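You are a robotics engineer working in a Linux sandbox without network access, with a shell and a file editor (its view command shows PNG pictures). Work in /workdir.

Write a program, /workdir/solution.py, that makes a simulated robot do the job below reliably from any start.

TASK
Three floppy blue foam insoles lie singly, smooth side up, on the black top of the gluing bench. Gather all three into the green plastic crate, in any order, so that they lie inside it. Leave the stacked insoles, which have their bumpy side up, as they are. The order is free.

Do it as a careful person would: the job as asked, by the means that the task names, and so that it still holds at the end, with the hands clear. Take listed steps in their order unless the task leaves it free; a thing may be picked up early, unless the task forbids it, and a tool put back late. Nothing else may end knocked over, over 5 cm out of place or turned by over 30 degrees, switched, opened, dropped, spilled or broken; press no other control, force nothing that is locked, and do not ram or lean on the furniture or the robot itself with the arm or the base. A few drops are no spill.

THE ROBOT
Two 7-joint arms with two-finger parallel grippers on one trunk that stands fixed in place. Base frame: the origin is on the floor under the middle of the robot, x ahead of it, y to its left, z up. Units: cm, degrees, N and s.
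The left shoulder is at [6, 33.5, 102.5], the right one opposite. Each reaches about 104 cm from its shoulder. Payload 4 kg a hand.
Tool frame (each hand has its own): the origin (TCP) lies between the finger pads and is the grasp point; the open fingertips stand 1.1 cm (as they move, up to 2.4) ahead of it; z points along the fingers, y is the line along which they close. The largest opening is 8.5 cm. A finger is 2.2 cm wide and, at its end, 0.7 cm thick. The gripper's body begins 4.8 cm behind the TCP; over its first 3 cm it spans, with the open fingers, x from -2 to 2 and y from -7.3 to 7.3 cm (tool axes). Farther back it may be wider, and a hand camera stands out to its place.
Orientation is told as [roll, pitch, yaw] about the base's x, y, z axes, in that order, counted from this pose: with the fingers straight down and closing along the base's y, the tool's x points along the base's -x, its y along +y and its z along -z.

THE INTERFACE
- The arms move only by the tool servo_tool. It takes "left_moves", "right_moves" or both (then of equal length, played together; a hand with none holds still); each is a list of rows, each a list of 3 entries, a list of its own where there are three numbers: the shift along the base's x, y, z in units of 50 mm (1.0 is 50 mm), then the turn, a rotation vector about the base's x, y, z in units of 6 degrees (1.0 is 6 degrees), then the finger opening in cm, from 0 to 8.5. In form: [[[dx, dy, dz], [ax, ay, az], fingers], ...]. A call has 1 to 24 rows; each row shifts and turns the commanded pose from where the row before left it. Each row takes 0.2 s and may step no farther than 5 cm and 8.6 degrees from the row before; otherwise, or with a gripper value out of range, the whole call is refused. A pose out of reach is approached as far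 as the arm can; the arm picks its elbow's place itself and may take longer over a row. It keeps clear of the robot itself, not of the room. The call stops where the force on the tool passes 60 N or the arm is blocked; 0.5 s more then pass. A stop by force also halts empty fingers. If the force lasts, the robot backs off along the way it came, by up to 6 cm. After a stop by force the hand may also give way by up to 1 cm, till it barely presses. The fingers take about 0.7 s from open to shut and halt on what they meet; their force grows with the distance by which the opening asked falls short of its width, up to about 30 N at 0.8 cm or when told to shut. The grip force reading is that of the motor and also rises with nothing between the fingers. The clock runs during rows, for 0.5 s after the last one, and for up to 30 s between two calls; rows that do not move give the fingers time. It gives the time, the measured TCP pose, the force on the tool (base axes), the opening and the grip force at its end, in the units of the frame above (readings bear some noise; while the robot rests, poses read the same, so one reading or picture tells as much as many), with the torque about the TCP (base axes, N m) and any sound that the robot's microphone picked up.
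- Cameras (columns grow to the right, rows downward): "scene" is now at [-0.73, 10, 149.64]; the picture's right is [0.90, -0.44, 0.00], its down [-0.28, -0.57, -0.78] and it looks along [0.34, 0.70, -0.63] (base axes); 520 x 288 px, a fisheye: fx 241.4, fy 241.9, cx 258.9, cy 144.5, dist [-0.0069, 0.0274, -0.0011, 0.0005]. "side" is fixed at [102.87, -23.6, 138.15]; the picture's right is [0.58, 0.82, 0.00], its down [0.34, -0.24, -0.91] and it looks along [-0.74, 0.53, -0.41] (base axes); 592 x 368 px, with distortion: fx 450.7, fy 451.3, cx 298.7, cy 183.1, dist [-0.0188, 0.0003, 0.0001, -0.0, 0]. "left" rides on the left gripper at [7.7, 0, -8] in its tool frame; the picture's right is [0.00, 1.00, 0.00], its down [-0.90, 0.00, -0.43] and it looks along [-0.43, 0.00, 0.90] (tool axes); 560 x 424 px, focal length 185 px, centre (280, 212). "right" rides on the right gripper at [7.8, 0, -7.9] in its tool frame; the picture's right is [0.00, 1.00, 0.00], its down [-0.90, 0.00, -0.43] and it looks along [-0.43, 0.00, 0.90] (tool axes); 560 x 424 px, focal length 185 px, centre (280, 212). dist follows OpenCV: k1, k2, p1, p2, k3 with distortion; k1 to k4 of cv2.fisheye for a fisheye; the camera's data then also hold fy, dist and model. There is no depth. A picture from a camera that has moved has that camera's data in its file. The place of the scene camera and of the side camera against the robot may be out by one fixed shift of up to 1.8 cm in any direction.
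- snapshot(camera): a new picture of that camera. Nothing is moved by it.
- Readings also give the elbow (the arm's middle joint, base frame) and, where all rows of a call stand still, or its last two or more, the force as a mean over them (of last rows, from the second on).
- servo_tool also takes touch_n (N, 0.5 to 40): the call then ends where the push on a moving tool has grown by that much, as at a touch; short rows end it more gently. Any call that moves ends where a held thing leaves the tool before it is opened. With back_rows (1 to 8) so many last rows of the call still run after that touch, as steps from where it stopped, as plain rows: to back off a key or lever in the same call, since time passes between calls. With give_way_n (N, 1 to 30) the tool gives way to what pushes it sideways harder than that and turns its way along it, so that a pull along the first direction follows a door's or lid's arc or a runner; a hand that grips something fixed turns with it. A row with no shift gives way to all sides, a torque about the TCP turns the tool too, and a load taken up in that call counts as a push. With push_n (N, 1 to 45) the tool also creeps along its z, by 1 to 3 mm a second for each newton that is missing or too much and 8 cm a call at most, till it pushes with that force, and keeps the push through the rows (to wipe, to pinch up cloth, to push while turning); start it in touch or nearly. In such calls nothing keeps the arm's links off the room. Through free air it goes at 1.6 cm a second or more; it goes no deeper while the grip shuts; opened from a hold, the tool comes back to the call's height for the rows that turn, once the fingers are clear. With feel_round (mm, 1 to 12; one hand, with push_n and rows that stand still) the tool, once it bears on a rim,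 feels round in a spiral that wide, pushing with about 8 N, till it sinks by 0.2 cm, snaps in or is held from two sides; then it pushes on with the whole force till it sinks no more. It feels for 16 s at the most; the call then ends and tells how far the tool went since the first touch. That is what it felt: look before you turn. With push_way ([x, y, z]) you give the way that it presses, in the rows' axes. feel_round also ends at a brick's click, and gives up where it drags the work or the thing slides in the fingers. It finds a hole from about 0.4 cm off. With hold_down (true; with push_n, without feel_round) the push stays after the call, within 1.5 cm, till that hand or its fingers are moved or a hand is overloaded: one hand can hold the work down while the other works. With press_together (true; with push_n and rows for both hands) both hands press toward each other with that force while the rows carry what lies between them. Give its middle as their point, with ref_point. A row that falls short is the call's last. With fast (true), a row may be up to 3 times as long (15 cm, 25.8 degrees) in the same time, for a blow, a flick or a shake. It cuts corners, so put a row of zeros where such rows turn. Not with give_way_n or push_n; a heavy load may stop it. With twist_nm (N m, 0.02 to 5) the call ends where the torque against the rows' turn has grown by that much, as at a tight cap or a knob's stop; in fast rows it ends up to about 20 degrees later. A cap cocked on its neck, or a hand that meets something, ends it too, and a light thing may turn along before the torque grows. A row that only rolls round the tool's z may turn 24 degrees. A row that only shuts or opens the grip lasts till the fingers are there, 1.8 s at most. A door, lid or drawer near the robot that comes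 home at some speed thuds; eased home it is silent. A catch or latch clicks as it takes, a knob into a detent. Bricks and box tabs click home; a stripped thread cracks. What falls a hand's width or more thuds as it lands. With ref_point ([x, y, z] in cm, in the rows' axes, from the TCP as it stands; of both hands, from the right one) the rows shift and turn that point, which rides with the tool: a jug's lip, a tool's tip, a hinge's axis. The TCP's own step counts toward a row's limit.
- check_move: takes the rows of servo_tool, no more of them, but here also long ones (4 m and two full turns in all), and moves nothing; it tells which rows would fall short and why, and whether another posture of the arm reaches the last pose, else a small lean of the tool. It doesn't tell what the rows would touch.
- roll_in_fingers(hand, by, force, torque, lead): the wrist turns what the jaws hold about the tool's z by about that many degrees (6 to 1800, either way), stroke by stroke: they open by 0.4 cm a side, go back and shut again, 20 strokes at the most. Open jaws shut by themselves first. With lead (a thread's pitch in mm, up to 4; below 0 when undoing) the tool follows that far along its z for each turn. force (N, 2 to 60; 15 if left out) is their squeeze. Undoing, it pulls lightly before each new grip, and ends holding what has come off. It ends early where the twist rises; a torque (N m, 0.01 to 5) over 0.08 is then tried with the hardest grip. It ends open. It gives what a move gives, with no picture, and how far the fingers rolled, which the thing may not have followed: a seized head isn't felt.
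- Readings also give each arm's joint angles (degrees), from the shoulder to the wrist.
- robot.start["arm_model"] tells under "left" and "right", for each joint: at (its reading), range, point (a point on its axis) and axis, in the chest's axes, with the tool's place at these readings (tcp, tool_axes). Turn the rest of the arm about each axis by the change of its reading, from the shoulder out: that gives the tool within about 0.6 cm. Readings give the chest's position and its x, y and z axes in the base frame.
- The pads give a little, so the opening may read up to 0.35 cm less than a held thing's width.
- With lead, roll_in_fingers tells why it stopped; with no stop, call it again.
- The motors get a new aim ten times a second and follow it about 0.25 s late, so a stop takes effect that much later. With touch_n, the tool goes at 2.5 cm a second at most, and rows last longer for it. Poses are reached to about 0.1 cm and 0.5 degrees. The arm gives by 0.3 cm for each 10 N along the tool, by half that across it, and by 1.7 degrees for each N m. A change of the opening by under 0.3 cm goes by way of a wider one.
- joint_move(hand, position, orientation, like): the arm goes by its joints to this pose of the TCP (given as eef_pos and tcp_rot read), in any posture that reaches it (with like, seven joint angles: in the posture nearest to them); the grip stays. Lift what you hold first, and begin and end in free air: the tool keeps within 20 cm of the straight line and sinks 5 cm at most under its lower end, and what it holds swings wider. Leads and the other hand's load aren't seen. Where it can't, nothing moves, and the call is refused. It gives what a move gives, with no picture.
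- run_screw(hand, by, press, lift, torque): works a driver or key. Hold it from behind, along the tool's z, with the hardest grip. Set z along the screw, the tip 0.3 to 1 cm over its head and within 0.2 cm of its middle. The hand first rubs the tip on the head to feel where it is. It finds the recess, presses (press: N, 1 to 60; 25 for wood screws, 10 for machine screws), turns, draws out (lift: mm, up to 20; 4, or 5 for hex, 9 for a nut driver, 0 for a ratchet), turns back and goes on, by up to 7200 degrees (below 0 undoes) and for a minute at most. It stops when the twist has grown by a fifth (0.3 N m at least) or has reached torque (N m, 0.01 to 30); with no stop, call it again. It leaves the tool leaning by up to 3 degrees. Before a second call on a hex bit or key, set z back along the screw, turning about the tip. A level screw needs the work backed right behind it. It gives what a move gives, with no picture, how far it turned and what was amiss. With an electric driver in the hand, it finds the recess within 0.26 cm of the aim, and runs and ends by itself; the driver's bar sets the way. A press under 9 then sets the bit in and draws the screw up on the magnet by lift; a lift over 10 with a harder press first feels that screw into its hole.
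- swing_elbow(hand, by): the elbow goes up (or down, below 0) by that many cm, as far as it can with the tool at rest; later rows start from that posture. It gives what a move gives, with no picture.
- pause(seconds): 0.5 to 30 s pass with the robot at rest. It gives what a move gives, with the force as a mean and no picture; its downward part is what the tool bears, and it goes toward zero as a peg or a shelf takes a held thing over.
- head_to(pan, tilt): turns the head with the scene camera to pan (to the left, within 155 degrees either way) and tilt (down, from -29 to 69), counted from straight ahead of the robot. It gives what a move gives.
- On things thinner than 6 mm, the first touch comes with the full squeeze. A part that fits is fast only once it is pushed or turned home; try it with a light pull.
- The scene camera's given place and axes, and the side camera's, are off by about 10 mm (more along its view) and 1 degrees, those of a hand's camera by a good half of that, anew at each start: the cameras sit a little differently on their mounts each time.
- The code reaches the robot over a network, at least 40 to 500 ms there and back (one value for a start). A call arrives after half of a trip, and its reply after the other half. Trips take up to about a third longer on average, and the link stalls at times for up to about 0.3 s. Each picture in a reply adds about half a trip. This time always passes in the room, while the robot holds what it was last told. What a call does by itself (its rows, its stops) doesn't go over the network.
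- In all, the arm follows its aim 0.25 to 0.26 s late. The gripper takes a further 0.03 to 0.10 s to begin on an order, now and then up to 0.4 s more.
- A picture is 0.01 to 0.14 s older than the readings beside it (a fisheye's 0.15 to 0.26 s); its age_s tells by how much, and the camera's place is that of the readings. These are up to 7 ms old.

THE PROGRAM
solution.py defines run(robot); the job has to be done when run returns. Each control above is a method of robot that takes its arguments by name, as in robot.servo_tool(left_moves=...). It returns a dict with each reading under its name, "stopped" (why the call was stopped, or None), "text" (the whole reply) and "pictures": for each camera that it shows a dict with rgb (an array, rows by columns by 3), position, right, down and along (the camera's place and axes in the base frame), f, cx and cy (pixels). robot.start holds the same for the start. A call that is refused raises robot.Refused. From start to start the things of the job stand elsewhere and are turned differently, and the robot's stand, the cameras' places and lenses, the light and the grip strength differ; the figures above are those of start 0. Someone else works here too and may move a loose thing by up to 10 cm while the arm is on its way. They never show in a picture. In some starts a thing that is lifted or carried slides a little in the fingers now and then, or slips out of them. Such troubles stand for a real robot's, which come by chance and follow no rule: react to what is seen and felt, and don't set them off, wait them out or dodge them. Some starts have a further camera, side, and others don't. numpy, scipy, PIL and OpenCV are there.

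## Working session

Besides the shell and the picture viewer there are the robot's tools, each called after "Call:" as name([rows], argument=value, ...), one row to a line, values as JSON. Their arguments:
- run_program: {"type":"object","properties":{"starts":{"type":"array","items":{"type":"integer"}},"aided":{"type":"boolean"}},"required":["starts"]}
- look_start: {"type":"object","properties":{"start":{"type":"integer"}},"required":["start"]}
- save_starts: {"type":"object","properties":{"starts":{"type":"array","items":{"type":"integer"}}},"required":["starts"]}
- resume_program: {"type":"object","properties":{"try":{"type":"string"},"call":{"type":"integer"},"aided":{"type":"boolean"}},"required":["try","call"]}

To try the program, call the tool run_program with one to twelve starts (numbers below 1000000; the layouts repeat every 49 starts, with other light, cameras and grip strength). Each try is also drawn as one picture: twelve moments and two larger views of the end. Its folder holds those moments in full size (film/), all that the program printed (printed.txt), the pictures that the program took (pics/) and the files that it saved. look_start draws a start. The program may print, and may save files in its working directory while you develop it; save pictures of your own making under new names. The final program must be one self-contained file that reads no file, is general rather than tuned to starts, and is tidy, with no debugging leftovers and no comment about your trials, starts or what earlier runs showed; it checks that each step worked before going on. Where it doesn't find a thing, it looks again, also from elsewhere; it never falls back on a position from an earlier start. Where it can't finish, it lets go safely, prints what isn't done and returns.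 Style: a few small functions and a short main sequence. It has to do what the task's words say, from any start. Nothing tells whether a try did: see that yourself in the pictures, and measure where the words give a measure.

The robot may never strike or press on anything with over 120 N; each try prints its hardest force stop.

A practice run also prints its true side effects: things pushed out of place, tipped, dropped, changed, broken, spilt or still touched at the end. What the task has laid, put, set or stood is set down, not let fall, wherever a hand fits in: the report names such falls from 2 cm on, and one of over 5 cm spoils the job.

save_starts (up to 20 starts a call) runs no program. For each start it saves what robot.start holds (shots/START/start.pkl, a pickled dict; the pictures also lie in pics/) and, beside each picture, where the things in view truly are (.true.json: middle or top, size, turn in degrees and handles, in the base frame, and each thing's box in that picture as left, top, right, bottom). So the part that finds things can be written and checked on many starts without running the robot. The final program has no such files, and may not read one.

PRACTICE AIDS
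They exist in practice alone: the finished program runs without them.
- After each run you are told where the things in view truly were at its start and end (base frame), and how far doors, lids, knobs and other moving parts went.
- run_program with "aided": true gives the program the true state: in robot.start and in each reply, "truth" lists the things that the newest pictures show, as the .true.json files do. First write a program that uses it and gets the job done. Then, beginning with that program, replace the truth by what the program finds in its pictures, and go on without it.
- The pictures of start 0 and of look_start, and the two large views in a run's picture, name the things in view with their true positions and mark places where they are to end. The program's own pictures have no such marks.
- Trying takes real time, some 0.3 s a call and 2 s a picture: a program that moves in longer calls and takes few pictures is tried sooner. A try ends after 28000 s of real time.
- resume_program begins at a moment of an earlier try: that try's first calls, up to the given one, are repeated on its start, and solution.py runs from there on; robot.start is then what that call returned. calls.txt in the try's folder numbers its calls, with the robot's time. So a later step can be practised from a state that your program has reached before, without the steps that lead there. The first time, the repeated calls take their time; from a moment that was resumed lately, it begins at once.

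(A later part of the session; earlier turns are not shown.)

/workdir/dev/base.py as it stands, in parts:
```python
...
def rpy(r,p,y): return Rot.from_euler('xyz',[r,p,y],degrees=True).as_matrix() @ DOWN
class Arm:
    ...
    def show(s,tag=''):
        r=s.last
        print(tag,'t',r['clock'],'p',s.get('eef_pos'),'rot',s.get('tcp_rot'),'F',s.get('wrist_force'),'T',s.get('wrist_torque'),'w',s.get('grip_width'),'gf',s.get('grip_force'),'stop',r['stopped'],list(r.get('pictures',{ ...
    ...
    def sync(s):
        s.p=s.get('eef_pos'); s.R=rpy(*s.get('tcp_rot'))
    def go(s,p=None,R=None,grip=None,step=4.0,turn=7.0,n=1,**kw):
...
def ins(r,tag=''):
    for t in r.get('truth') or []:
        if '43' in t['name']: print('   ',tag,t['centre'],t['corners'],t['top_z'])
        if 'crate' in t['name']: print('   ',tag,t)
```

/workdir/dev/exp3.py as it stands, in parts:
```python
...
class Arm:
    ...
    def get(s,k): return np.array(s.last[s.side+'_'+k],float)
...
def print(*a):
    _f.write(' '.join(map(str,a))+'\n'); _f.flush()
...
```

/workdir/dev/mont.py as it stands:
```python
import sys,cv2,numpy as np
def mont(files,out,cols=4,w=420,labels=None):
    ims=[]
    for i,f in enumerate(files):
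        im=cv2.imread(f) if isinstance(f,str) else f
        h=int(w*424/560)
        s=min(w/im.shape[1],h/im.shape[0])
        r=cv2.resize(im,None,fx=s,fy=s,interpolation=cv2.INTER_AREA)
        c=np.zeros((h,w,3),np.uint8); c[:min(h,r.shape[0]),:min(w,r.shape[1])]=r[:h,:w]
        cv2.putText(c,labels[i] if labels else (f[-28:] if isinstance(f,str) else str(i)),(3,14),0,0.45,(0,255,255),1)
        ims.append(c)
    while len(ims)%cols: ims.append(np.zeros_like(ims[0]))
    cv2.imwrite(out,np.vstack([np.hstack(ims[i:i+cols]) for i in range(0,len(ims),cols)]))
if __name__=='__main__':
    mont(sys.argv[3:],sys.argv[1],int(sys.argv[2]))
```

```bash
cd /workdir; cat > dev/vision.py <<'E'
"""Gather the three loose insoles from the gluing bench into the green crate.

One hand does the job with its own camera. Lengths are in cm and angles in degrees.
A flat pose is (x, y, heading) in the base frame.
"""
from collections import namedtuple

import cv2
import numpy as np
from scipy.interpolate import splev, splprep
from scipy.optimize import least_squares
from scipy.spatial import cKDTree
from scipy.spatial.transform import Rotation

COUNT = 3
THICKNESS = 0.9
# An insole seen from its smooth side: origin in the waist, first axis toward the toe.
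INSOLE = [(-11.7, 0.0), (-10.7, -2.0), (-8.8, -3.1), (-6.5, -3.4), (-4.3, -3.3), (-2.0, -3.25),
          (0.2, -3.4), (2.4, -3.9), (4.5, -4.8), (6.6, -5.6), (8.8, -5.9), (11.0, -5.9),
          (13.2, -5.4), (15.1, -4.1), (15.6, -2.0), (14.8, 0.0), (13.1, 1.5), (11.2, 2.7),
          (9.0, 3.4), (6.8, 3.6), (4.6, 3.7), (2.3, 3.5), (0.1, 3.4), (-2.2, 3.3), (-4.5, 3.3),
          (-6.7, 3.4), (-8.9, 3.2), (-10.9, 2.1), (-11.7, 0.0)]
CRATE_HALF, CRATE_HEIGHT, CRATE_FLOOR, CRATE_CORNER = np.array([27.0, 19.0]), 20.0, 1.2, 1.5
DOWN = np.diag([-1.0, 1.0, -1.0])

Insole = namedtuple("Insole", "pose side support")  # side is -1 for the mirrored outline


# ---------------------------------------------------------------- geometry

def wrap(angle):
    return (angle + 180.0) % 360.0 - 180.0


def unit(angle):
    return np.stack([np.cos(np.radians(angle)), np.sin(np.radians(angle))], -1)


def bearing(vector):
    return np.degrees(np.arctan2(vector[1], vector[0]))


def to_base(points, pose):
    return np.asarray(points, float) @ unit([pose[2], pose[2] + 90]) + pose[:2]


def to_local(points, pose):
    return (np.asarray(points, float) - pose[:2]) @ unit([pose[2], pose[2] + 90]).T


def grid(half, step):
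    """Points of a square raster round the origin, as an array of rows by columns by 2."""
    ticks = np.arange(-half, half + step / 2, step)
    return np.stack(np.meshgrid(ticks, ticks, indexing="ij"), -1)


SPLINE = splprep(np.transpose(INSOLE), s=0, per=True)[0]
OUTLINE = np.transpose(splev(np.arange(160) / 160, SPLINE))
NORMALS = np.transpose(splev(np.arange(160) / 160, SPLINE, der=1))[:, ::-1] * [1, -1]
NORMALS /= np.linalg.norm(NORMALS, axis=1, keepdims=True)
OUTLINE_TREE = cKDTree(OUTLINE)


def off_insole(points, pose, side=1):
    """How far the points lie outside an insole's outline (below 0 inside)."""
    local = to_local(points, pose) * [1, side]
    gap, nearest = OUTLINE_TREE.query(local)
    along_normal = np.sum((local - OUTLINE[nearest]) * NORMALS[nearest], -1)
    return np.where(gap < 1.0, along_normal, gap * np.sign(along_normal))


def off_crate(points, crate):
    """How far the points lie outside the crate's footprint (below 0 inside)."""
    over = np.abs(to_local(points, crate)) - CRATE_HALF
    return np.linalg.norm(np.maximum(over, 0), axis=-1) + np.minimum(over.max(-1), 0)


BODY = grid(16, 1.0)[off_insole(grid(16, 1.0), np.zeros(3)) < -0.6]


def placed(points, insole):
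    """Points of the insole's own frame, in the base frame."""
    return to_base(np.asarray(points) * [1, insole.side], insole.pose)


# ---------------------------------------------------------------- seeing

class View:
    """A hand camera's picture with its colour masks and its corrected camera pose."""

    def __init__(self, picture, mount=np.zeros(6)):
        self.picture = picture
        self.aim(mount)
        self.rgb = cv2.GaussianBlur(np.ascontiguousarray(picture["rgb"], np.uint8), (3, 3), 0.6)
        hue, sat, val = cv2.split(cv2.cvtColor(self.rgb, cv2.COLOR_RGB2HSV))
        bluish = (hue >= 84) & (hue <= 118) & (sat >= 28) & (val >= 70)
        self.blue = bluish & (val > 0.62 * cv2.dilate(val * bluish, np.ones((7, 7))))
        self.green = (hue >= 42) & (hue <= 72) & (sat >= 65) & (sat * (val / 255) >= 16)
        self.dark = (val < 0.6 * cv2.dilate(val * bluish, np.ones((31, 31)))) & ~self.blue
        rows, cols = np.indices(val.shape)
        slope = np.abs(cols - picture["cx"]) / picture["f"]
        self.hand = (rows - picture["cy"]) / picture["f"] > 0.05 + 0.45 * np.maximum(slope - 0.7, 0)

    def aim(self, mount):
        """Apply a correction (shift, rotation vector) of the camera on its mount."""
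        axes = np.stack([self.picture[name] for name in ("right", "down", "along")], 1)
        self.origin = self.picture["position"] + axes @ mount[:3]
        self.axes = axes @ Rotation.from_rotvec(mount[3:], degrees=True).as_matrix()

    def on_plane(self, pixels, z):
        """Where the pixels' rays meet the level plane z (far away for rays that miss it)."""
        flat = (pixels - [self.picture["cx"], self.picture["cy"]]) / self.picture["f"]
        rays = np.c_[flat, np.ones(len(flat))] @ self.axes.T
        return self.origin[:2] + rays[:, :2] * (z - self.origin[2]) / np.minimum(rays[:, 2:], -0.01)

    def sample(self, image, points, z, outside=0):
        """The image's values at the points of the level plane z."""
        rays = np.insert(points - self.origin[:2], 2, z - self.origin[2], -1) @ self.axes
        flat = rays[..., :2] / np.maximum(rays[..., 2:], 1e-3) * self.picture["f"]
        pixels = np.rint(flat + [self.picture["cx"], self.picture["cy"]]).astype(int)
        inside = np.clip(pixels, 0, np.array(image.shape[1::-1]) - 1)
        return np.where((inside == pixels).all(-1), image[inside[..., 1], inside[..., 0]], outside)

    def border(self, mask, cover):
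        """Pixels on the outer borders of a mask, except where the hand or a cover cuts it off."""
        found = cv2.findContours(mask.astype(np.uint8), cv2.RETR_EXTERNAL, cv2.CHAIN_APPROX_NONE)[0]
        pixels = np.vstack([np.zeros((0, 1, 2), int), *found])[:, 0]
        cut = cv2.dilate((cover | self.hand).astype(np.uint8), np.ones((7, 7)),
                         borderType=cv2.BORDER_CONSTANT, borderValue=1)
        return pixels[cut[pixels[:, 1], pixels[:, 0]] == 0]


def fit_insole(view, z, guess):
    """Fit the outline to the blue borders near a guess; None if no insole lies there."""
    edge = view.on_plane(view.border(view.blue, view.green), z)
    pose, side = np.array(guess.pose, float), guess.side
    for reach in (1.5, 0.6):
        near = edge[np.abs(off_insole(edge, pose, side)) < reach]
        if len(near) < 30:
            return None
        pose = least_squares(lambda p: off_insole(near, p, side), pose, loss="cauchy",
                             f_scale=reach / 4, x_scale=[1, 1, 5]).x
    insole = Insole(pose, side, 0.0)
    body = placed(BODY, insole)
    blue = view.sample(view.blue, body, z, False)
    seen = blue | view.sample(~view.hand & ~view.green, body, z, False)
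    if blue.mean() < 0.4 or blue.sum() < 0.93 * seen.sum():
        return None
    on_edge = cKDTree(near).query(placed(OUTLINE, insole))[0] < 0.55
    on_black = view.sample(view.dark, placed(OUTLINE + NORMALS, insole), z, False)
    return insole._replace(support=np.mean(on_edge & on_black))


def roughness(view, z, insole):
    """Fine contrast within the outline: low on the smooth side, high on the bumpy one."""
    red = view.rgb[..., 0].astype(np.float32)
    contrast = np.abs(cv2.GaussianBlur(red, (0, 0), 1) / (cv2.GaussianBlur(red, (0, 0), 2.5) + 1) - 0.99)
    inner = BODY[off_insole(BODY, np.zeros(3)) < -1.6]
    return np.nanmedian(view.sample(contrast, placed(inner, insole), z, np.nan))


def find_insoles(view, z):
    """All insoles that lie on black at the level z, the most clearly outlined first."""
    points = grid(60, 0.5) + view.origin[:2]
    blue = view.sample(view.blue, points, z, False)
    bare = view.sample(~view.blue & ~view.hand & ~view.green, points, z, False)
    inner = (blue - 2.0 * bare).astype(np.float32)
    outer = (view.sample(view.dark & ~view.hand, points, z, False) - 1.0 * blue).astype(np.float32)
    best, shape = np.zeros(blue.shape), np.zeros(blue.shape + (2,))
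    for (heading, side), (body, ring) in STENCILS.items():
        score = cv2.filter2D(inner, -1, body) + cv2.filter2D(outer, -1, ring)
        shape[score > best] = heading, side
        best = np.maximum(best, score)
    found = []
    for _ in range(10):
        at = np.unravel_index(best.argmax(), best.shape)
        if best[at] < 0.6:
            break
        guess = Insole(np.append(points[at], shape[at][0]), shape[at][1], 0.0)
        insole = fit_insole(view, z, guess)
        if insole and all(overlap(insole, other) < 0.6 for other in found):
            found.append(insole)
        best[off_insole(points, guess.pose, guess.side) < 0] = 0
    return sorted(found, key=lambda insole: -insole.support)


def overlap(insole, other):
    return np.mean(off_insole(placed(BODY, insole), other.pose, other.side) < 0)


def stencil(heading, side):
    """Weights of an insole's face and of a ring round it, for the search by correlation."""
    off = off_insole(grid(18, 0.5), np.array([0, 0, heading]), side)
    parts = (off < -0.2, (off > 0.4) & (off < 1.4))
    return [(part / part.sum()).astype(np.float32) for part in parts]


STENCILS = {(heading, side): stencil(heading, side) for heading in range(0, 360, 6) for side in (1, -1)}


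def off_silhouette(points, crate, view, bench):
    """How far points of the rim's plane lie outside the crate as the camera sees it."""
    arc = np.add.outer([0, 90, 180, 270], [0, 45, 90])
    centres = np.sign(unit(arc[:, 1:2])) * (CRATE_HALF - CRATE_CORNER)
    rim = to_base((centres + CRATE_CORNER * unit(arc)).reshape(-1, 2), crate)
    shrink = 1 - CRATE_HEIGHT / (view.origin[2] - bench)
    corners = np.vstack([rim, view.origin[:2] + shrink * (rim - view.origin[:2])])
    hull = corners[cv2.convexHull(corners.astype(np.float32), returnPoints=False)[:, 0]]
    normals = (np.roll(hull, -1, 0) - hull)[:, ::-1] * [1, -1]
    normals /= np.linalg.norm(normals, axis=1, keepdims=True)
    return np.max(points @ normals.T - np.sum(hull * normals, 1), 1)


def find_crate(view, bench):
    """The crate's pose from the silhouette of the largest green patch, and whether it is sure."""
    rim = bench + CRATE_HEIGHT
    pixels = np.argwhere(view.green)[:, ::-1]
    pixels = pixels[np.linalg.norm(view.on_plane(pixels, rim) - view.origin[:2], axis=1) < 110]
    green = np.zeros(view.green.shape, np.uint8)
    green[pixels[:, 1], pixels[:, 0]] = 1
    green = cv2.morphologyEx(cv2.morphologyEx(green, cv2.MORPH_CLOSE, np.ones((3, 3))), cv2.MORPH_OPEN, np.ones((3, 3)))
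    _, labels, stats, _ = cv2.connectedComponentsWithStats(green)
    areas = np.append(0, stats[1:, cv2.CC_STAT_AREA])
    if areas.max() < 1500:
        return None, 0, 0, 0
    green = (areas > 0.1 * areas.max())[labels]
    filled = np.argwhere(green)[:, ::-1]
    hull = cv2.convexHull(filled.astype(np.int32))
    edge = view.border(green, view.blue)
    edge = edge[[cv2.pointPolygonTest(hull, (float(u), float(v)), True) < 2.5 for u, v in edge]]
    if len(edge) < 60:
        return None, 0, 0, 0
    edge, hull = view.on_plane(edge[::2], rim), view.on_plane(hull[:, 0], rim)

    def misfit(crate):
        spill = np.maximum(off_silhouette(hull, crate, view, bench), 0)
        return np.append(off_silhouette(edge, crate, view, bench), spill)

    middle = np.median(view.on_plane(filled[::20], bench + CRATE_HEIGHT / 2), 0)
    fits = [least_squares(misfit, [*middle, heading], loss="soft_l1", f_scale=0.3, x_scale=[1, 1, 2],
                          max_nfev=40) for heading in range(0, 180, 20)]
    fit = min(fits, key=lambda fit: fit.cost)
    good = np.abs(fit.fun[:len(edge)]) < 0.7
    slopes = fit.jac[:len(edge)][good, :2]
    return fit.x, good.mean(), np.linalg.eigvalsh(slopes.T @ slopes)[0], sorted(round(f.cost,1) for f in fits)
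E
cat > dev/test_start.py <<'E'
import sys,pickle,json,time,glob,numpy as np
sys.path.insert(0,'dev')
from vision import *
np.set_printoptions(suppress=True,precision=1)
for s in range(30):
    d=pickle.load(open(f'shots/{s}/start.pkl','rb'))
    T={}
    for f in glob.glob(f'shots/{s}/pics/*.true.json'):
        for t in json.load(open(f))['things']: T[str(t.get('top',t.get('centre')))]=t
    I=np.array([t['centre'][:2] for t in T.values() if '43' in t['name']]); C=[t for t in T.values() if 'top' in t][0]
    o=[]
    for c in ['left','right']:
        v=View(d['pictures'][c]); t0=time.time()
        F=find_insoles(v,72.9); t1=time.time()
        o.append(' '.join(('%s%.2f/%.0f'%('T' if np.linalg.norm(I-placed([2.7,-.65],i),axis=1).min()<3 else 'x',i.support,1000*roughness(v,72.9,i)))+('m' if i.side<0 else '') for i in F))
        cr,g,e,costs=find_crate(v,72)
        o.append('none' if cr is None else '[%.1f %.1f %.0f g%.2f e%.0f]'%(*(cr[:2]-C['top'][:2]),wrap(2*(cr[2]-C['yaw']))/2,g,e))
    print(s,' | '.join(o))
print(t1-t0,time.time()-t1)
E
python3 dev/test_start.py
```

```text
0 T1.00/5 T1.00/6 T0.79/7 | [0.2 -0.4 0 g1.00 e33] | T1.00/5 T0.98/5 T0.94/5 x0.12/73m x0.08/68m | [-1.0 1.7 -0 g1.00 e16]
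1 T0.89/8 T0.89/7 T0.74/7 | [-0.7 -0.3 0 g1.00 e24] | T1.00/5 T1.00/6 T0.99/6 | [-0.1 0.7 -1 g1.00 e15]
2 T0.84/8 T0.71/7 T0.44/7 | [-0.1 0.4 -0 g1.00 e23] | T0.89/6 T0.88/8 T0.81/7 x0.19/46 | [-2.1 0.2 3 g0.90 e9]
3 T0.87/6 T0.87/6 T0.83/6 | [0.2 -0.5 -1 g1.00 e8] | T0.79/6 T0.78/5 T0.78/7 | [6.7 2.0 0 g1.00 e0]
4 T0.81/6 T0.81/6 T0.76/6 | [-0.8 0.7 0 g1.00 e22] | T1.00/6 T0.96/6 T0.95/6 | [-10.2 -2.4 90 g1.00 e20]
5 T0.93/6 T0.89/7 T0.82/6 x0.10/47 | [-1.2 0.0 -0 g1.00 e26] | T0.93/7 T0.91/7 T0.86/8 x0.12/40m | [0.4 0.1 -1 g1.00 e16]
6 T1.00/6 T1.00/6 T0.86/5 x0.11/40 | [0.6 -0.1 -0 g0.94 e0] | T1.00/6 T1.00/5 T1.00/6 x0.14/36 | [0.9 1.8 -0 g1.00 e17]
7 T1.00/6 T1.00/5 T0.82/5 | [0.6 -0.4 -0 g1.00 e0] | T0.82/6 T0.81/7 T0.81/7 x0.09/67 | [10.0 5.3 90 g1.00 e28]
8 T0.83/6 T0.83/7 T0.74/7 | [0.7 -0.3 -0 g1.00 e0] | T1.00/7 T1.00/6 T1.00/5 x0.18/11m x0.12/37m | [-0.3 1.3 1 g1.00 e20]
9 T0.94/6 T0.94/5 T0.86/6 x0.07/34 | [0.6 0.0 -1 g1.00 e13] | T1.00/6 T0.97/6 T0.94/6 x0.12/70m | [-0.9 2.5 -1 g1.00 e16]
10 T0.98/6 T0.97/7 T0.70/7 | [-0.3 0.3 -0 g0.98 e30] | T0.90/6 T0.85/7 | none
11 T0.86/6 T0.86/6 T0.82/6 | [1.0 0.2 -1 g0.93 e4] | T0.86/5 T0.82/5 T0.81/6 x0.21/40m | [-0.3 -0.1 -0 g1.00 e13]
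12 T0.79/6 T0.79/7 T0.71/7 | [0.4 -0.1 1 g0.86 e15] | T0.80/6 T0.80/7 T0.78/7 | [-3.1 -7.2 -90 g1.00 e3]
13 T1.00/5 T1.00/4 T0.66/6 | [-0.1 0.4 -1 g0.92 e7] | T1.00/6 T1.00/6 T0.96/6 x0.24/36m | [0.3 2.8 -1 g1.00 e18]
14 T0.96/6 T0.53/8 x0.30/25m | [-0.4 0.3 -0 g1.00 e5] | T0.75/7 T0.31/7 x0.19/23m | [-0.2 0.5 -3 g1.00 e4]
15 T0.91/8 T0.70/6 T0.58/8 | [1.4 -1.3 -4 g0.78 e18] | T1.00/5 T1.00/6 T0.96/6 | [0.1 1.3 -0 g1.00 e21]
16 T0.93/6 T0.93/7 T0.88/7 | [-0.2 -0.8 1 g0.89 e22] | T0.93/4 T0.90/6 T0.88/5 | [-6.8 -6.0 90 g1.00 e18]
17 T1.00/5 T0.96/5 T0.89/5 | [0.1 -0.3 0 g1.00 e17] | T1.00/6 T1.00/5 T0.95/7 x0.21/17m x0.19/29m | [-0.2 1.0 -1 g0.99 e19]
18 T1.00/6 T0.99/5 T0.67/5 | [0.6 -0.1 -0 g0.98 e43] | T0.86/7 T0.84/7 T0.84/8 x0.34/2 x0.31/2m x0.29/37m | [0.6 -0.9 0 g1.00 e23]
19 T1.00/5 T1.00/7 T0.91/7 | [0.0 -1.0 -1 g1.00 e52] | T0.89/5 T0.88/6 T0.86/6 x0.12/30m | [0.1 0.9 -1 g1.00 e23]
20 T0.94/6 T0.94/5 T0.62/6 | [0.3 -0.0 -0 g1.00 e48] | T1.00/6 T0.99/6 T0.95/6 | [1.2 2.2 -1 g1.00 e17]
21 T0.97/7 T0.79/6 T0.56/7 x0.12/31 | [0.6 0.7 1 g0.97 e12] | T0.96/6 T0.95/5 | none
22 T1.00/5 T1.00/5 T0.81/5 x0.23/29 | [-0.6 0.1 0 g0.99 e18] | T1.00/6 T1.00/7 T0.95/7 | [1.4 1.5 -0 g1.00 e13]
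23 T1.00/6 T1.00/6 T0.82/6 | [7.0 -0.9 1 g0.93 e1] | T1.00/5 T1.00/6 T1.00/5 | [0.6 1.2 -0 g1.00 e17]
24 T1.00/6 T1.00/6 T0.91/5 x0.09/39 | [-0.2 0.2 0 g0.99 e30] | T0.99/6 T0.97/6 T0.92/7 x0.16/9m x0.11/36m | [0.5 -0.3 -1 g1.00 e13]
25 T1.00/6 T0.99/5 T0.91/5 | [7.8 -2.6 -0 g0.94 e0] | T0.99/6 T0.96/6 T0.95/7 x0.24/40m | [-0.6 1.9 1 g1.00 e33]
26 T0.98/6 T0.91/5 T0.74/6 | [0.5 0.5 1 g0.97 e38] | T1.00/5 T0.94/5 T0.94/6 | [0.6 1.1 -1 g1.00 e10]
27 T0.81/5 T0.81/8 T0.77/7 x0.07/33 | [0.2 0.4 -2 g1.00 e30] | T0.82/7 T0.82/6 T0.82/5 x0.08/37m | [0.1 1.9 -0 g1.00 e1]
28 T1.00/7 T0.98/7 T0.84/7 x0.10/52 | [4.6 -1.5 -0 g0.83 e1] | T1.00/5 T1.00/5 T0.95/5 x0.05/63m | [-0.5 2.1 1 g1.00 e21]
29 T0.77/8 T0.66/7 T0.61/9 | [-0.7 -0.2 0 g0.95 e37] | T0.84/6 T0.84/6 T0.84/7 x0.30/23m | [9.0 -3.1 -90 g1.00 e14]
1.293736457824707 0.1707308292388916
```

```bash
cd /workdir; cat >> dev/vision.py <<'E'


def calibrate(sightings, z):
    """The camera's mounting error and the insoles' level that make all sightings agree."""
    poses, groups = [], []
    for view, insoles in sightings:
        pixels = view.border(view.blue, view.green)
        for insole in insoles:
            same = [i for i, pose in enumerate(poses) if np.linalg.norm(pose[:2] - insole.pose[:2]) < 4]
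            if not same:
                same.append(len(poses))
                poses.append(insole.pose)
            near = np.abs(off_insole(view.on_plane(pixels, z), insole.pose, insole.side)) < 0.7
            groups.append((view, pixels[near][::2], same[0], insole.side))

    def misfit(x):
        parts = [0.3 * x[:6]]
        for view, pixels, index, side in groups:
            view.aim(x[:6])
            parts.append(off_insole(view.on_plane(pixels, x[6]), x[8 + 3 * index:][:3], side) + x[7])
        return np.concatenate(parts)

    start = np.concatenate([np.zeros(6), [z, 0.1], *poses])
    r = least_squares(misfit, start, loss="soft_l1", f_scale=0.15, max_nfev=40)
    return r.x[:6], r.x[6], r
E
cat > dev/test_cal.py <<'E'
import sys,pickle,json,time,glob,numpy as np
sys.path.insert(0,'dev')
from vision import *
np.set_printoptions(suppress=True,precision=1)
for d in sorted(glob.glob('runs/006_*')):
    L=pickle.load(open(d+'/log.pkl','rb'))
    C=[t for l in L for t in l['truth'] if 'crate' in t['name'] and 'top' in t][0]
    S=[]
    for l in L[:3]+[L[5]]:
        v=View(l['pic']); S.append((v,[i for i in find_insoles(v,72.9) if i.support>0.45]))
    t0=time.time(); m,z,r=calibrate(S,72.9)
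    print(d[-7:],[len(s[1]) for s in S],m,'z %.2f bias %.2f rms %.2f t %.1f'%(z,r.x[7],r.fun.std(),time.time()-t0),end=' ')
    E=[]
    for l in L:
        if l['tag'] in('hover84','hover77'):
            v=View(l['pic'],m); g=Insole(np.array([*l['pos'][:2],l['rot'][2]]),1,0); f=fit_insole(v,z,g)
            t=min([t['centre'][:2] for t in l['truth'] if '43' in t['name']],key=lambda c:np.linalg.norm(c-l['pos'][:2]))
            E.append([*(placed([2.7,-.65],f)-t),wrap(f.pose[2]-176.5),f.support] if f else [np.nan]*4)
    print('err',np.min(E,0),np.max(E,0))
    o=[]
    for l in L:
        if l['tag'] in('crate','placed') or (l['tag']=='over' and l['pos'][2]>100):
            cr,g,e,costs=find_crate(View(l['pic'],m),z-0.9)
            o.append(l['tag'][0]+('none' if cr is None else '[%.1f %.1f %.0f g%.2f e%.0f]'%(*(cr[:2]-C['top'][:2]),wrap(2*(cr[2]-C['yaw']))/2,g,e)))
    print('     ',' '.join(o))
E
python3 dev/test_cal.py
```

```text
start11 [3, 3, 3, 3] [ 0.2  0.3  0.1 -0.1  0.1 -0.2] z 73.54 bias 0.02 rms 0.06 t 0.3 err [-0.1  0.   0.4  0.2] [-0.1  0.   0.6  0.5]
      c[-1.8 -3.4 -0 g1.00 e0] o[0.1 -0.1 -0 g1.00 e114] p[-0.1 -0.5 0 g1.00 e-0] o[0.1 -0.2 0 g1.00 e34] p[0.0 -0.4 -0 g1.00 e1] o[0.1 -0.2 -0 g1.00 e63] p[-0.2 -0.7 -0 g1.00 e1]
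start12 [3, 3, 3, 3] [ 0.2 -0.8 -0.2  0.1 -0.   0.3] z 71.84 bias 0.10 rms 0.07 t 0.4 err [-0.3  0.   0.5  0.3] [-0.2  0.1  0.8  0.5]
      c[0.1 -0.1 -0 g1.00 e51] o[-0.1 -0.1 -0 g1.00 e141] p[-0.2 -0.3 -0 g1.00 e0] o[0.0 -0.1 0 g1.00 e44] o[0.0 -0.1 0 g1.00 e43] pnone o[-0.0 -0.1 0 g1.00 e107] p[-0.1 -0.0 0 g1.00 e103]
start13 [3, 3, 3, 3] [ 0.3  0.2  0.  -0.2 -0.3 -0.4] z 73.04 bias 0.02 rms 0.07 t 0.2 err [-0.1  0.1  0.3  0.2] [-0.1  0.1  0.6  0.5]
      c[0.1 -0.0 -1 g1.00 e6] o[0.1 0.3 -0 g1.00 e126] p[0.3 -0.1 -1 g0.97 e0] o[0.2 0.0 -1 g1.00 e7] p[0.2 0.0 -0 g1.00 e1] o[0.1 0.1 -0 g1.00 e91] p[0.4 -0.3 -1 g1.00 e0]
start15 [2, 2, 2, 3] [-0.2 -1.  -0.3 -0.4  0.9 -0.3] z 71.97 bias 0.13 rms 0.18 t 0.3 err [-0.1 -0.   1.   0.3] [0.2 0.2 2.4 0.5]
      c[-0.2 -1.4 1 g1.00 e0] o[0.2 -0.2 1 g1.00 e114] p[0.2 -0.2 1 g1.00 e78] o[0.4 -0.2 1 g1.00 e79] p[-0.0 0.2 0 g0.99 e3] o[0.0 -0.2 1 g1.00 e119] p[-0.1 -0.1 1 g1.00 e2]
start16 [3, 3, 3, 3] [ 0.2  0.3 -0.  -0.3  0.2  0.2] z 73.00 bias 0.04 rms 0.06 t 0.3 err [-0.2 -0.1  0.3  0.2] [-0.1 -0.1  0.6  0.5]
      c[0.2 -0.3 0 g1.00 e40] o[-0.0 -0.1 0 g1.00 e124] p[-0.7 -0.2 1 g1.00 e0] o[0.0 -0.2 0 g1.00 e96] p[-0.1 -0.3 0 g1.00 e0] o[0.0 -0.1 1 g1.00 e107] p[-0.3 -0.2 1 g1.00 e1]
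start17 [3, 3, 3, 3] [0.3 0.  0.2 0.2 0.  0. ] z 72.82 bias 0.03 rms 0.07 t 0.3 err [-0.3 -0.1  0.3  0.2] [-0.2  0.   0.7  0.5]
      c[0.1 -0.2 0 g1.00 e95] o[0.0 -0.2 0 g1.00 e137] p[-0.6 -0.5 1 g1.00 e-0] o[0.1 -0.2 1 g1.00 e94] p[-0.1 -0.3 1 g1.00 e0] o[0.0 -0.2 1 g1.00 e104] p[-0.1 -0.3 1 g1.00 e1]
start18 [3, 3, 3, 3] [ 0.2  0.2  0.1  0.7  0.  -0.1] z 72.64 bias 0.00 rms 0.07 t 0.3 err [-0.3 -0.1  0.4  0.2] [-0.2  0.   1.   0.5]
      c[-0.6 -0.9 -0 g0.82 e1] o[0.2 -0.0 0 g1.00 e128] p[0.6 -0.4 1 g1.00 e39] o[0.2 -0.0 0 g1.00 e89] p[0.1 0.1 0 g1.00 e1] o[0.3 -0.2 -1 g0.99 e65] p[0.4 -0.4 -1 g1.00 e2]
start22 [3, 3, 3, 3] [ 0.4  0.3  0.1 -0.3 -0.4  0.2] z 72.71 bias 0.07 rms 0.06 t 0.5 err [-0.3 -0.   0.2  0.2] [-0.2  0.   0.5  0.5]
      c[0.2 -0.2 -0 g1.00 e90] o[-0.0 -0.2 0 g1.00 e142] p[-0.0 -0.3 0 g1.00 e0] o[-0.1 -0.3 -0 g1.00 e0] o[-0.4 -0.6 0 g1.00 e0] pnone o[0.0 -0.2 0 g1.00 e85] p[-0.3 -0.4 1 g1.00 e0]
start25 [3, 3, 3, 3] [0.5 0.8 0.3 0.3 0.3 0. ] z 73.82 bias 0.01 rms 0.07 t 0.4 err [-0.1 -0.1  0.4  0.2] [-0.1 -0.   0.5  0.5]
      c[0.2 -0.1 0 g1.00 e86] o[0.1 -0.7 1 g1.00 e19] p[-0.2 -1.1 -1 g1.00 e0] o[0.1 -0.1 0 g1.00 e1] p[0.1 -0.4 -0 g1.00 e0] o[-0.0 -0.2 -1 g0.90 e1] p[-0.1 -0.6 -1 g0.97 e0]
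_start7 [3, 3, 3, 3] [ 0.2  0.1  0.1  0.6 -0.   0.2] z 72.68 bias 0.01 rms 0.06 t 0.3 err [-0.2 -0.1  0.4  0.3] [-0.1 -0.   0.7  0.5]
      c[0.1 -0.2 0 g1.00 e81] o[0.1 -0.2 0 g1.00 e145] p[0.0 -0.4 -0 g1.00 e0] o[0.2 -0.1 0 g1.00 e106] p[0.1 -0.2 0 g0.99 e1] o[0.1 -0.1 0 g1.00 e83] p[-0.1 -0.9 1 g1.00 e25]
_start8 [3, 3, 3, 3] [0.3 0.1 0.1 0.1 0.2 0.4] z 73.07 bias 0.08 rms 0.06 t 0.7 err [-0.2  0.   0.6  0.2] [-0.   0.1  0.8  0.5]
      c[0.1 0.0 0 g1.00 e105] o[0.2 -0.0 0 g1.00 e114] p[-0.0 -0.7 0 g1.00 e-0] o[0.1 -0.1 0 g1.00 e83] p[-0.0 -0.4 1 g1.00 e-0] o[0.2 0.0 0 g1.00 e99] p[0.2 -0.1 -0 g1.00 e0]
_start9 [3, 3, 3, 3] [ 0.  -0.   0.  -0.2  0.2 -0.1] z 73.22 bias 0.01 rms 0.06 t 0.3 err [-0.2 -0.   0.4  0.2] [-0.2  0.   0.8  0.5]
      c[0.1 -0.1 -0 g1.00 e99] o[0.1 -0.1 0 g1.00 e142] p[-0.6 -0.8 0 g1.00 e0] o[0.0 -0.1 0 g1.00 e89] p[-0.2 -0.3 0 g1.00 e1] o[0.1 -0.1 0 g1.00 e105] p[-0.4 -0.6 -0 g1.00 e2]
```

```bash
cd /workdir; python3 - <<'E'
import sys,pickle,numpy as np
sys.path.insert(0,'dev')
from vision import *
from mont import mont
L=pickle.load(open('runs/006_start15/log.pkl','rb'))
ims=[]
for l in [L[0],L[2],L[6]]:
    v=View(l['pic']); ims.append(l['pic']['rgb'][...,::-1].copy())
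    hsv=cv2.cvtColor(v.rgb,cv2.COLOR_RGB2HSV)
    for y in (6,18,30):
        P=placed(BODY,Insole(np.array([42,y-1.1,176.5]),1,0))
        print([np.percentile(v.sample(hsv[...,k],P,72.9),[2,50,98]).astype(int).tolist() for k in range(3)], np.percentile(v.sample(v.rgb[...,0],P,72.9),[98]))
for l in [L[0],L[2],L[6]]:
    v=View(l['pic']); m=np.zeros_like(v.rgb); m[v.hand]=60; m[v.blue]=(255,100,0); m[v.green]=(0,200,0); ims.append(m)
mont(ims,'dev/m1.png',3,w=480)
E
```

```text
[[90, 94, 99], [26, 44, 71], [232, 236, 239]] [214.]
[[95, 98, 101], [36, 55, 79], [233, 237, 241]] [204.98]
[[99, 102, 104], [51, 80, 96], [216, 234, 241]] [188.96]
[[88, 94, 112], [6, 36, 67], [63, 248, 253]] [240.]
[[92, 99, 103], [17, 55, 74], [86, 247, 253]] [232.94]
[[97, 103, 104], [43, 83, 97], [216, 240, 247]] [197.92]
[[93, 99, 102], [19, 56, 83], [218, 237, 243]] [208.]
[[0, 100, 169], [17, 63, 91], [37, 238, 241]] [195.]
[[101, 103, 104], [72, 86, 105], [207, 233, 236]] [166.98]
```

View /workdir/dev/m1.png

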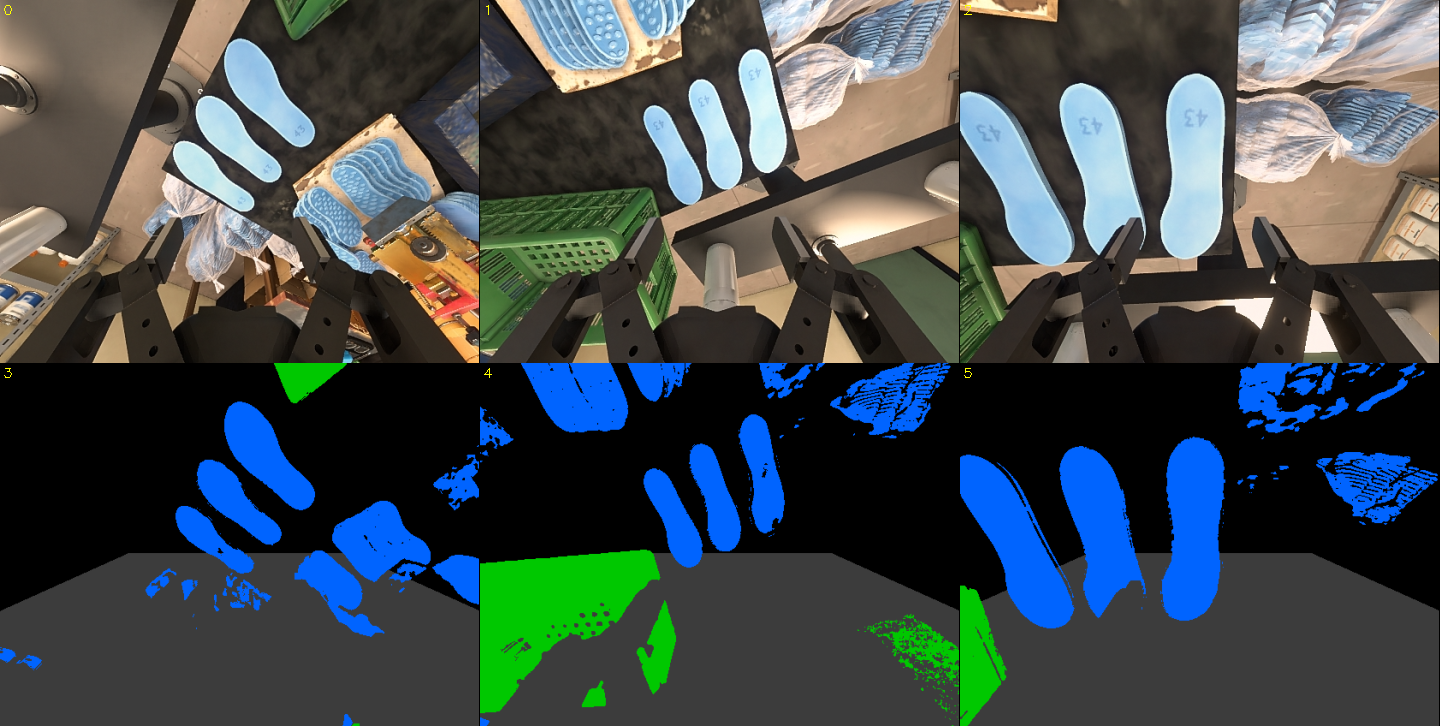

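```bash
cd /workdir; cat > dev/exp4.py <<'E'
def run(robot):
    f=open('log.txt','w'); import builtins
    global print
    print=lambda *a: (f.write(' '.join(map(str,a))+'\n'),f.flush())
    np.set_printoptions(suppress=True)
    b=Arm(robot,'right'); b.last=robot.joint_move(hand='right',position=[35,-53,114],orientation=[0,0,145],like=[-35,10,0,90,0,80,0]); b.show('park')
    a=Arm(robot,'left')
    a.last=robot.joint_move(hand='left',position=[40,22,106],orientation=[0,0,90],like=[18,10,0,90,0,80,70]); a.sync()
    R=rpy(0,-20,90); tipoff=-R[:,2]*2.4
    for y,F,dy in [(11,2,-3),(23,5,-6),(33.8,10,-7)]:
        p=np.array([39.4,y+0.8,72.9])+tipoff
        a.go([p[0],p[1]-3,100],R,grip=0); a.go(p+[0,0,2.5]); a.show('above')
        a.go(p+[0,0,-2],touch_n=F,step=0.25); a.show('touch')
        a.last=robot.pause(seconds=0.6); a.show('pause')
        robot.snapshot(camera='left'); ins(robot.snapshot(camera='side'))
        a.go(a.p+[0,dy,0],step=0.6,push_n=F,push_way=[0,0,-1]); a.show('drag'); a.sync()
        ins(robot.snapshot(camera='left'))
        a.go(a.p+[0,-2,25]); ins(robot.snapshot(camera='left'))
        if y==11:
            pass
E
cat dev/base.py dev/exp4.py > solution.py
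```

```text
(no output)
```

Call:
run_program(starts=[21], aided=true)

```text
start 21: the program ran to its end; ended at 67 s after 32 calls; force stops 0; side effects: none; picture: runs/007_start21/film.png
truly, at the start (base frame, cm): size 43 right insole middle [39.4, 23.0, 72.5]; spare crate top [40.7, 65.5, 73.2], turned -103.0 degrees; size 43 right insole middle [39.5, 33.6, 72.5]; size 43 right insole middle [39.4, 11.0, 72.5]
truly, at the end (base frame, cm): size 43 right insole middle [39.4, 17.4, 72.5]; spare crate top [40.7, 65.5, 73.2], turned -103.0 degrees; size 43 right insole middle [39.4, 27.2, 72.5]; size 43 right insole middle [39.4, 8.1, 72.5]; size 41 left insole middle [75.2, 22.6, 75.2]; size 41 left insole middle [75.0, 20.6, 75.0]; size 41 right insole middle [75.5, 32.1, 75.6]; size 41 right insole middle [75.1, 33.7, 75.4]; size 41 left insole middle [75.7, 18.5, 74.4]
```

```bash
cd /workdir; grep -v spare runs/007_start21/log.txt | cut -c1-150 | awk '!s[$0]++'; P=runs/007_start21/pics; python3 dev/mont.py dev/m1.png 3 $(ls $P/*.png | grep -v 000_ | tail -4 | head -3)
```

```text
park t 8.3 p [ 34.96 -53.02 114.04] rot [  0.    0.2 144.9] F [ 0.1 -0.7  0.3] T [0.   0.02 0.01] w 8.52 gf 0.0 stop None []
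above t 24.9 p [39.63 10.77 77.9 ] rot [  0.  -20.   89.5] F [ 0.3 -0.3 -0.9] T [0.02 0.04 0.01] w 0.0 gf 17.9 stop None []
touch t 28.0 p [39.4  10.92 75.36] rot [  0.  -20.   89.5] F [-0.2  0.2  2.3] T [ 0.01  0.01 -0.02] w 0.0 gf 17.5 stop stopped in row 11 (left hand): 
pause t 29.5 p [39.4  10.92 75.37] rot [  0.  -20.   89.5] F [-0.1  0.1  0.8] T [ 0.01  0.   -0.01] w 0.0 gf 18.2 stop None []
     [39.4, 23.0, 72.5] [[53.0, 23.4, 72.6], [28.1, 27.9, 72.5], [27.4, 22.8, 72.6], [52.7, 19.7, 72.7]] 72.9
     [39.5, 33.6, 72.5] [[53.1, 33.4, 72.6], [28.5, 39.0, 72.5], [27.6, 33.9, 72.6], [52.7, 29.7, 72.6]] 72.9
     [39.4, 11.0, 72.6] [[53.0, 11.4, 72.4], [28.2, 15.9, 72.5], [27.5, 10.8, 72.6], [52.8, 7.7, 72.5]] 73.1
drag t 32.4 p [39.44  7.99 75.33] rot [  0.  -20.1  89.6] F [0.  1.4 2.3] T [ 0.01 -0.01  0.04] w 0.0 gf 18.1 stop None []
     [39.4, 8.1, 72.6] [[53.0, 8.9, 72.7], [28.1, 12.8, 72.6], [27.5, 7.6, 72.8], [52.9, 5.2, 72.7]] 73.3
     [39.4, 8.1, 72.5] [[53.0, 8.8, 72.6], [28.1, 12.8, 72.5], [27.5, 7.6, 72.6], [52.8, 5.1, 72.6]] 72.9
above t 39.3 p [39.31 22.91 77.43] rot [  0.1 -20.1  90. ] F [0.4 1.2 0.4] T [-0.03 -0.02  0.  ] w 0.0 gf 17.2 stop None []
touch t 42.6 p [39.4  22.87 75.32] rot [  0. -20.  90.] F [-0.2 -0.1  2.2] T [-0.01 -0.01  0.03] w 0.0 gf 17.9 stop stopped in row 12 (left hand): the
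pause t 44.0 p [39.4  22.87 75.32] rot [  0. -20.  90.] F [0.5 0.  1.9] T [ 0.06 -0.01 -0.04] w 0.0 gf 17.9 stop None []
     [39.4, 23.0, 72.6] [[53.0, 23.4, 72.6], [28.1, 27.9, 72.5], [27.4, 22.8, 72.7], [52.7, 19.7, 72.6]] 73.2
drag t 47.9 p [39.44 17.14 75.26] rot [  0.  -20.3  90.1] F [-0.2  3.1  5.1] T [0.09 0.03 0.  ] w 0.0 gf 17.9 stop None []
     [39.4, 17.4, 72.7] [[53.0, 18.0, 72.9], [28.2, 22.3, 72.9], [27.5, 17.1, 72.9], [52.8, 14.3, 72.9]] 73.6
     [39.4, 8.1, 72.5] [[53.0, 8.8, 72.6], [28.1, 12.7, 72.5], [27.5, 7.6, 72.6], [52.8, 5.1, 72.6]] 72.9
     [39.4, 17.4, 72.5] [[53.0, 17.9, 72.6], [28.1, 22.3, 72.5], [27.5, 17.1, 72.6], [52.8, 14.2, 72.7]] 72.9
above t 54.9 p [39.15 33.47 77.29] rot [  0.2 -19.9  89.9] F [0.8 0.  0.8] T [-0.04  0.02  0.  ] w 0.0 gf 18.0 stop None []
touch t 58.2 p [39.38 33.5  75.26] rot [  0.1 -19.8  89.9] F [-1.5 -0.2  4.2] T [-0.02  0.04  0.01] w 0.0 gf 17.8 stop stopped in row 12 (left hand): 
pause t 59.7 p [39.38 33.5  75.26] rot [  0.1 -19.8  89.9] F [0.3 0.1 4. ] T [-0.01 -0.01  0.01] w 0.0 gf 17.7 stop None []
     [39.5, 33.6, 72.7] [[53.1, 33.4, 72.7], [28.5, 39.0, 72.7], [27.6, 33.9, 72.8], [52.7, 29.7, 72.8]] 73.4
drag t 64.0 p [39.34 27.02 75.18] rot [  0.  -20.4  90.3] F [ 1.   6.4 11.4] T [ 0.12 -0.02  0.01] w 0.0 gf 17.3 stop None []
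     [39.5, 27.3, 72.8] [[53.1, 26.8, 73.0], [28.6, 33.0, 73.0], [27.6, 27.9, 73.0], [52.6, 23.1, 73.0]] 73.7
     [39.4, 27.2, 72.5] [[53.0, 26.6, 72.6], [28.6, 32.8, 72.5], [27.5, 27.7, 72.6], [52.5, 22.9, 72.7]] 72.9
```

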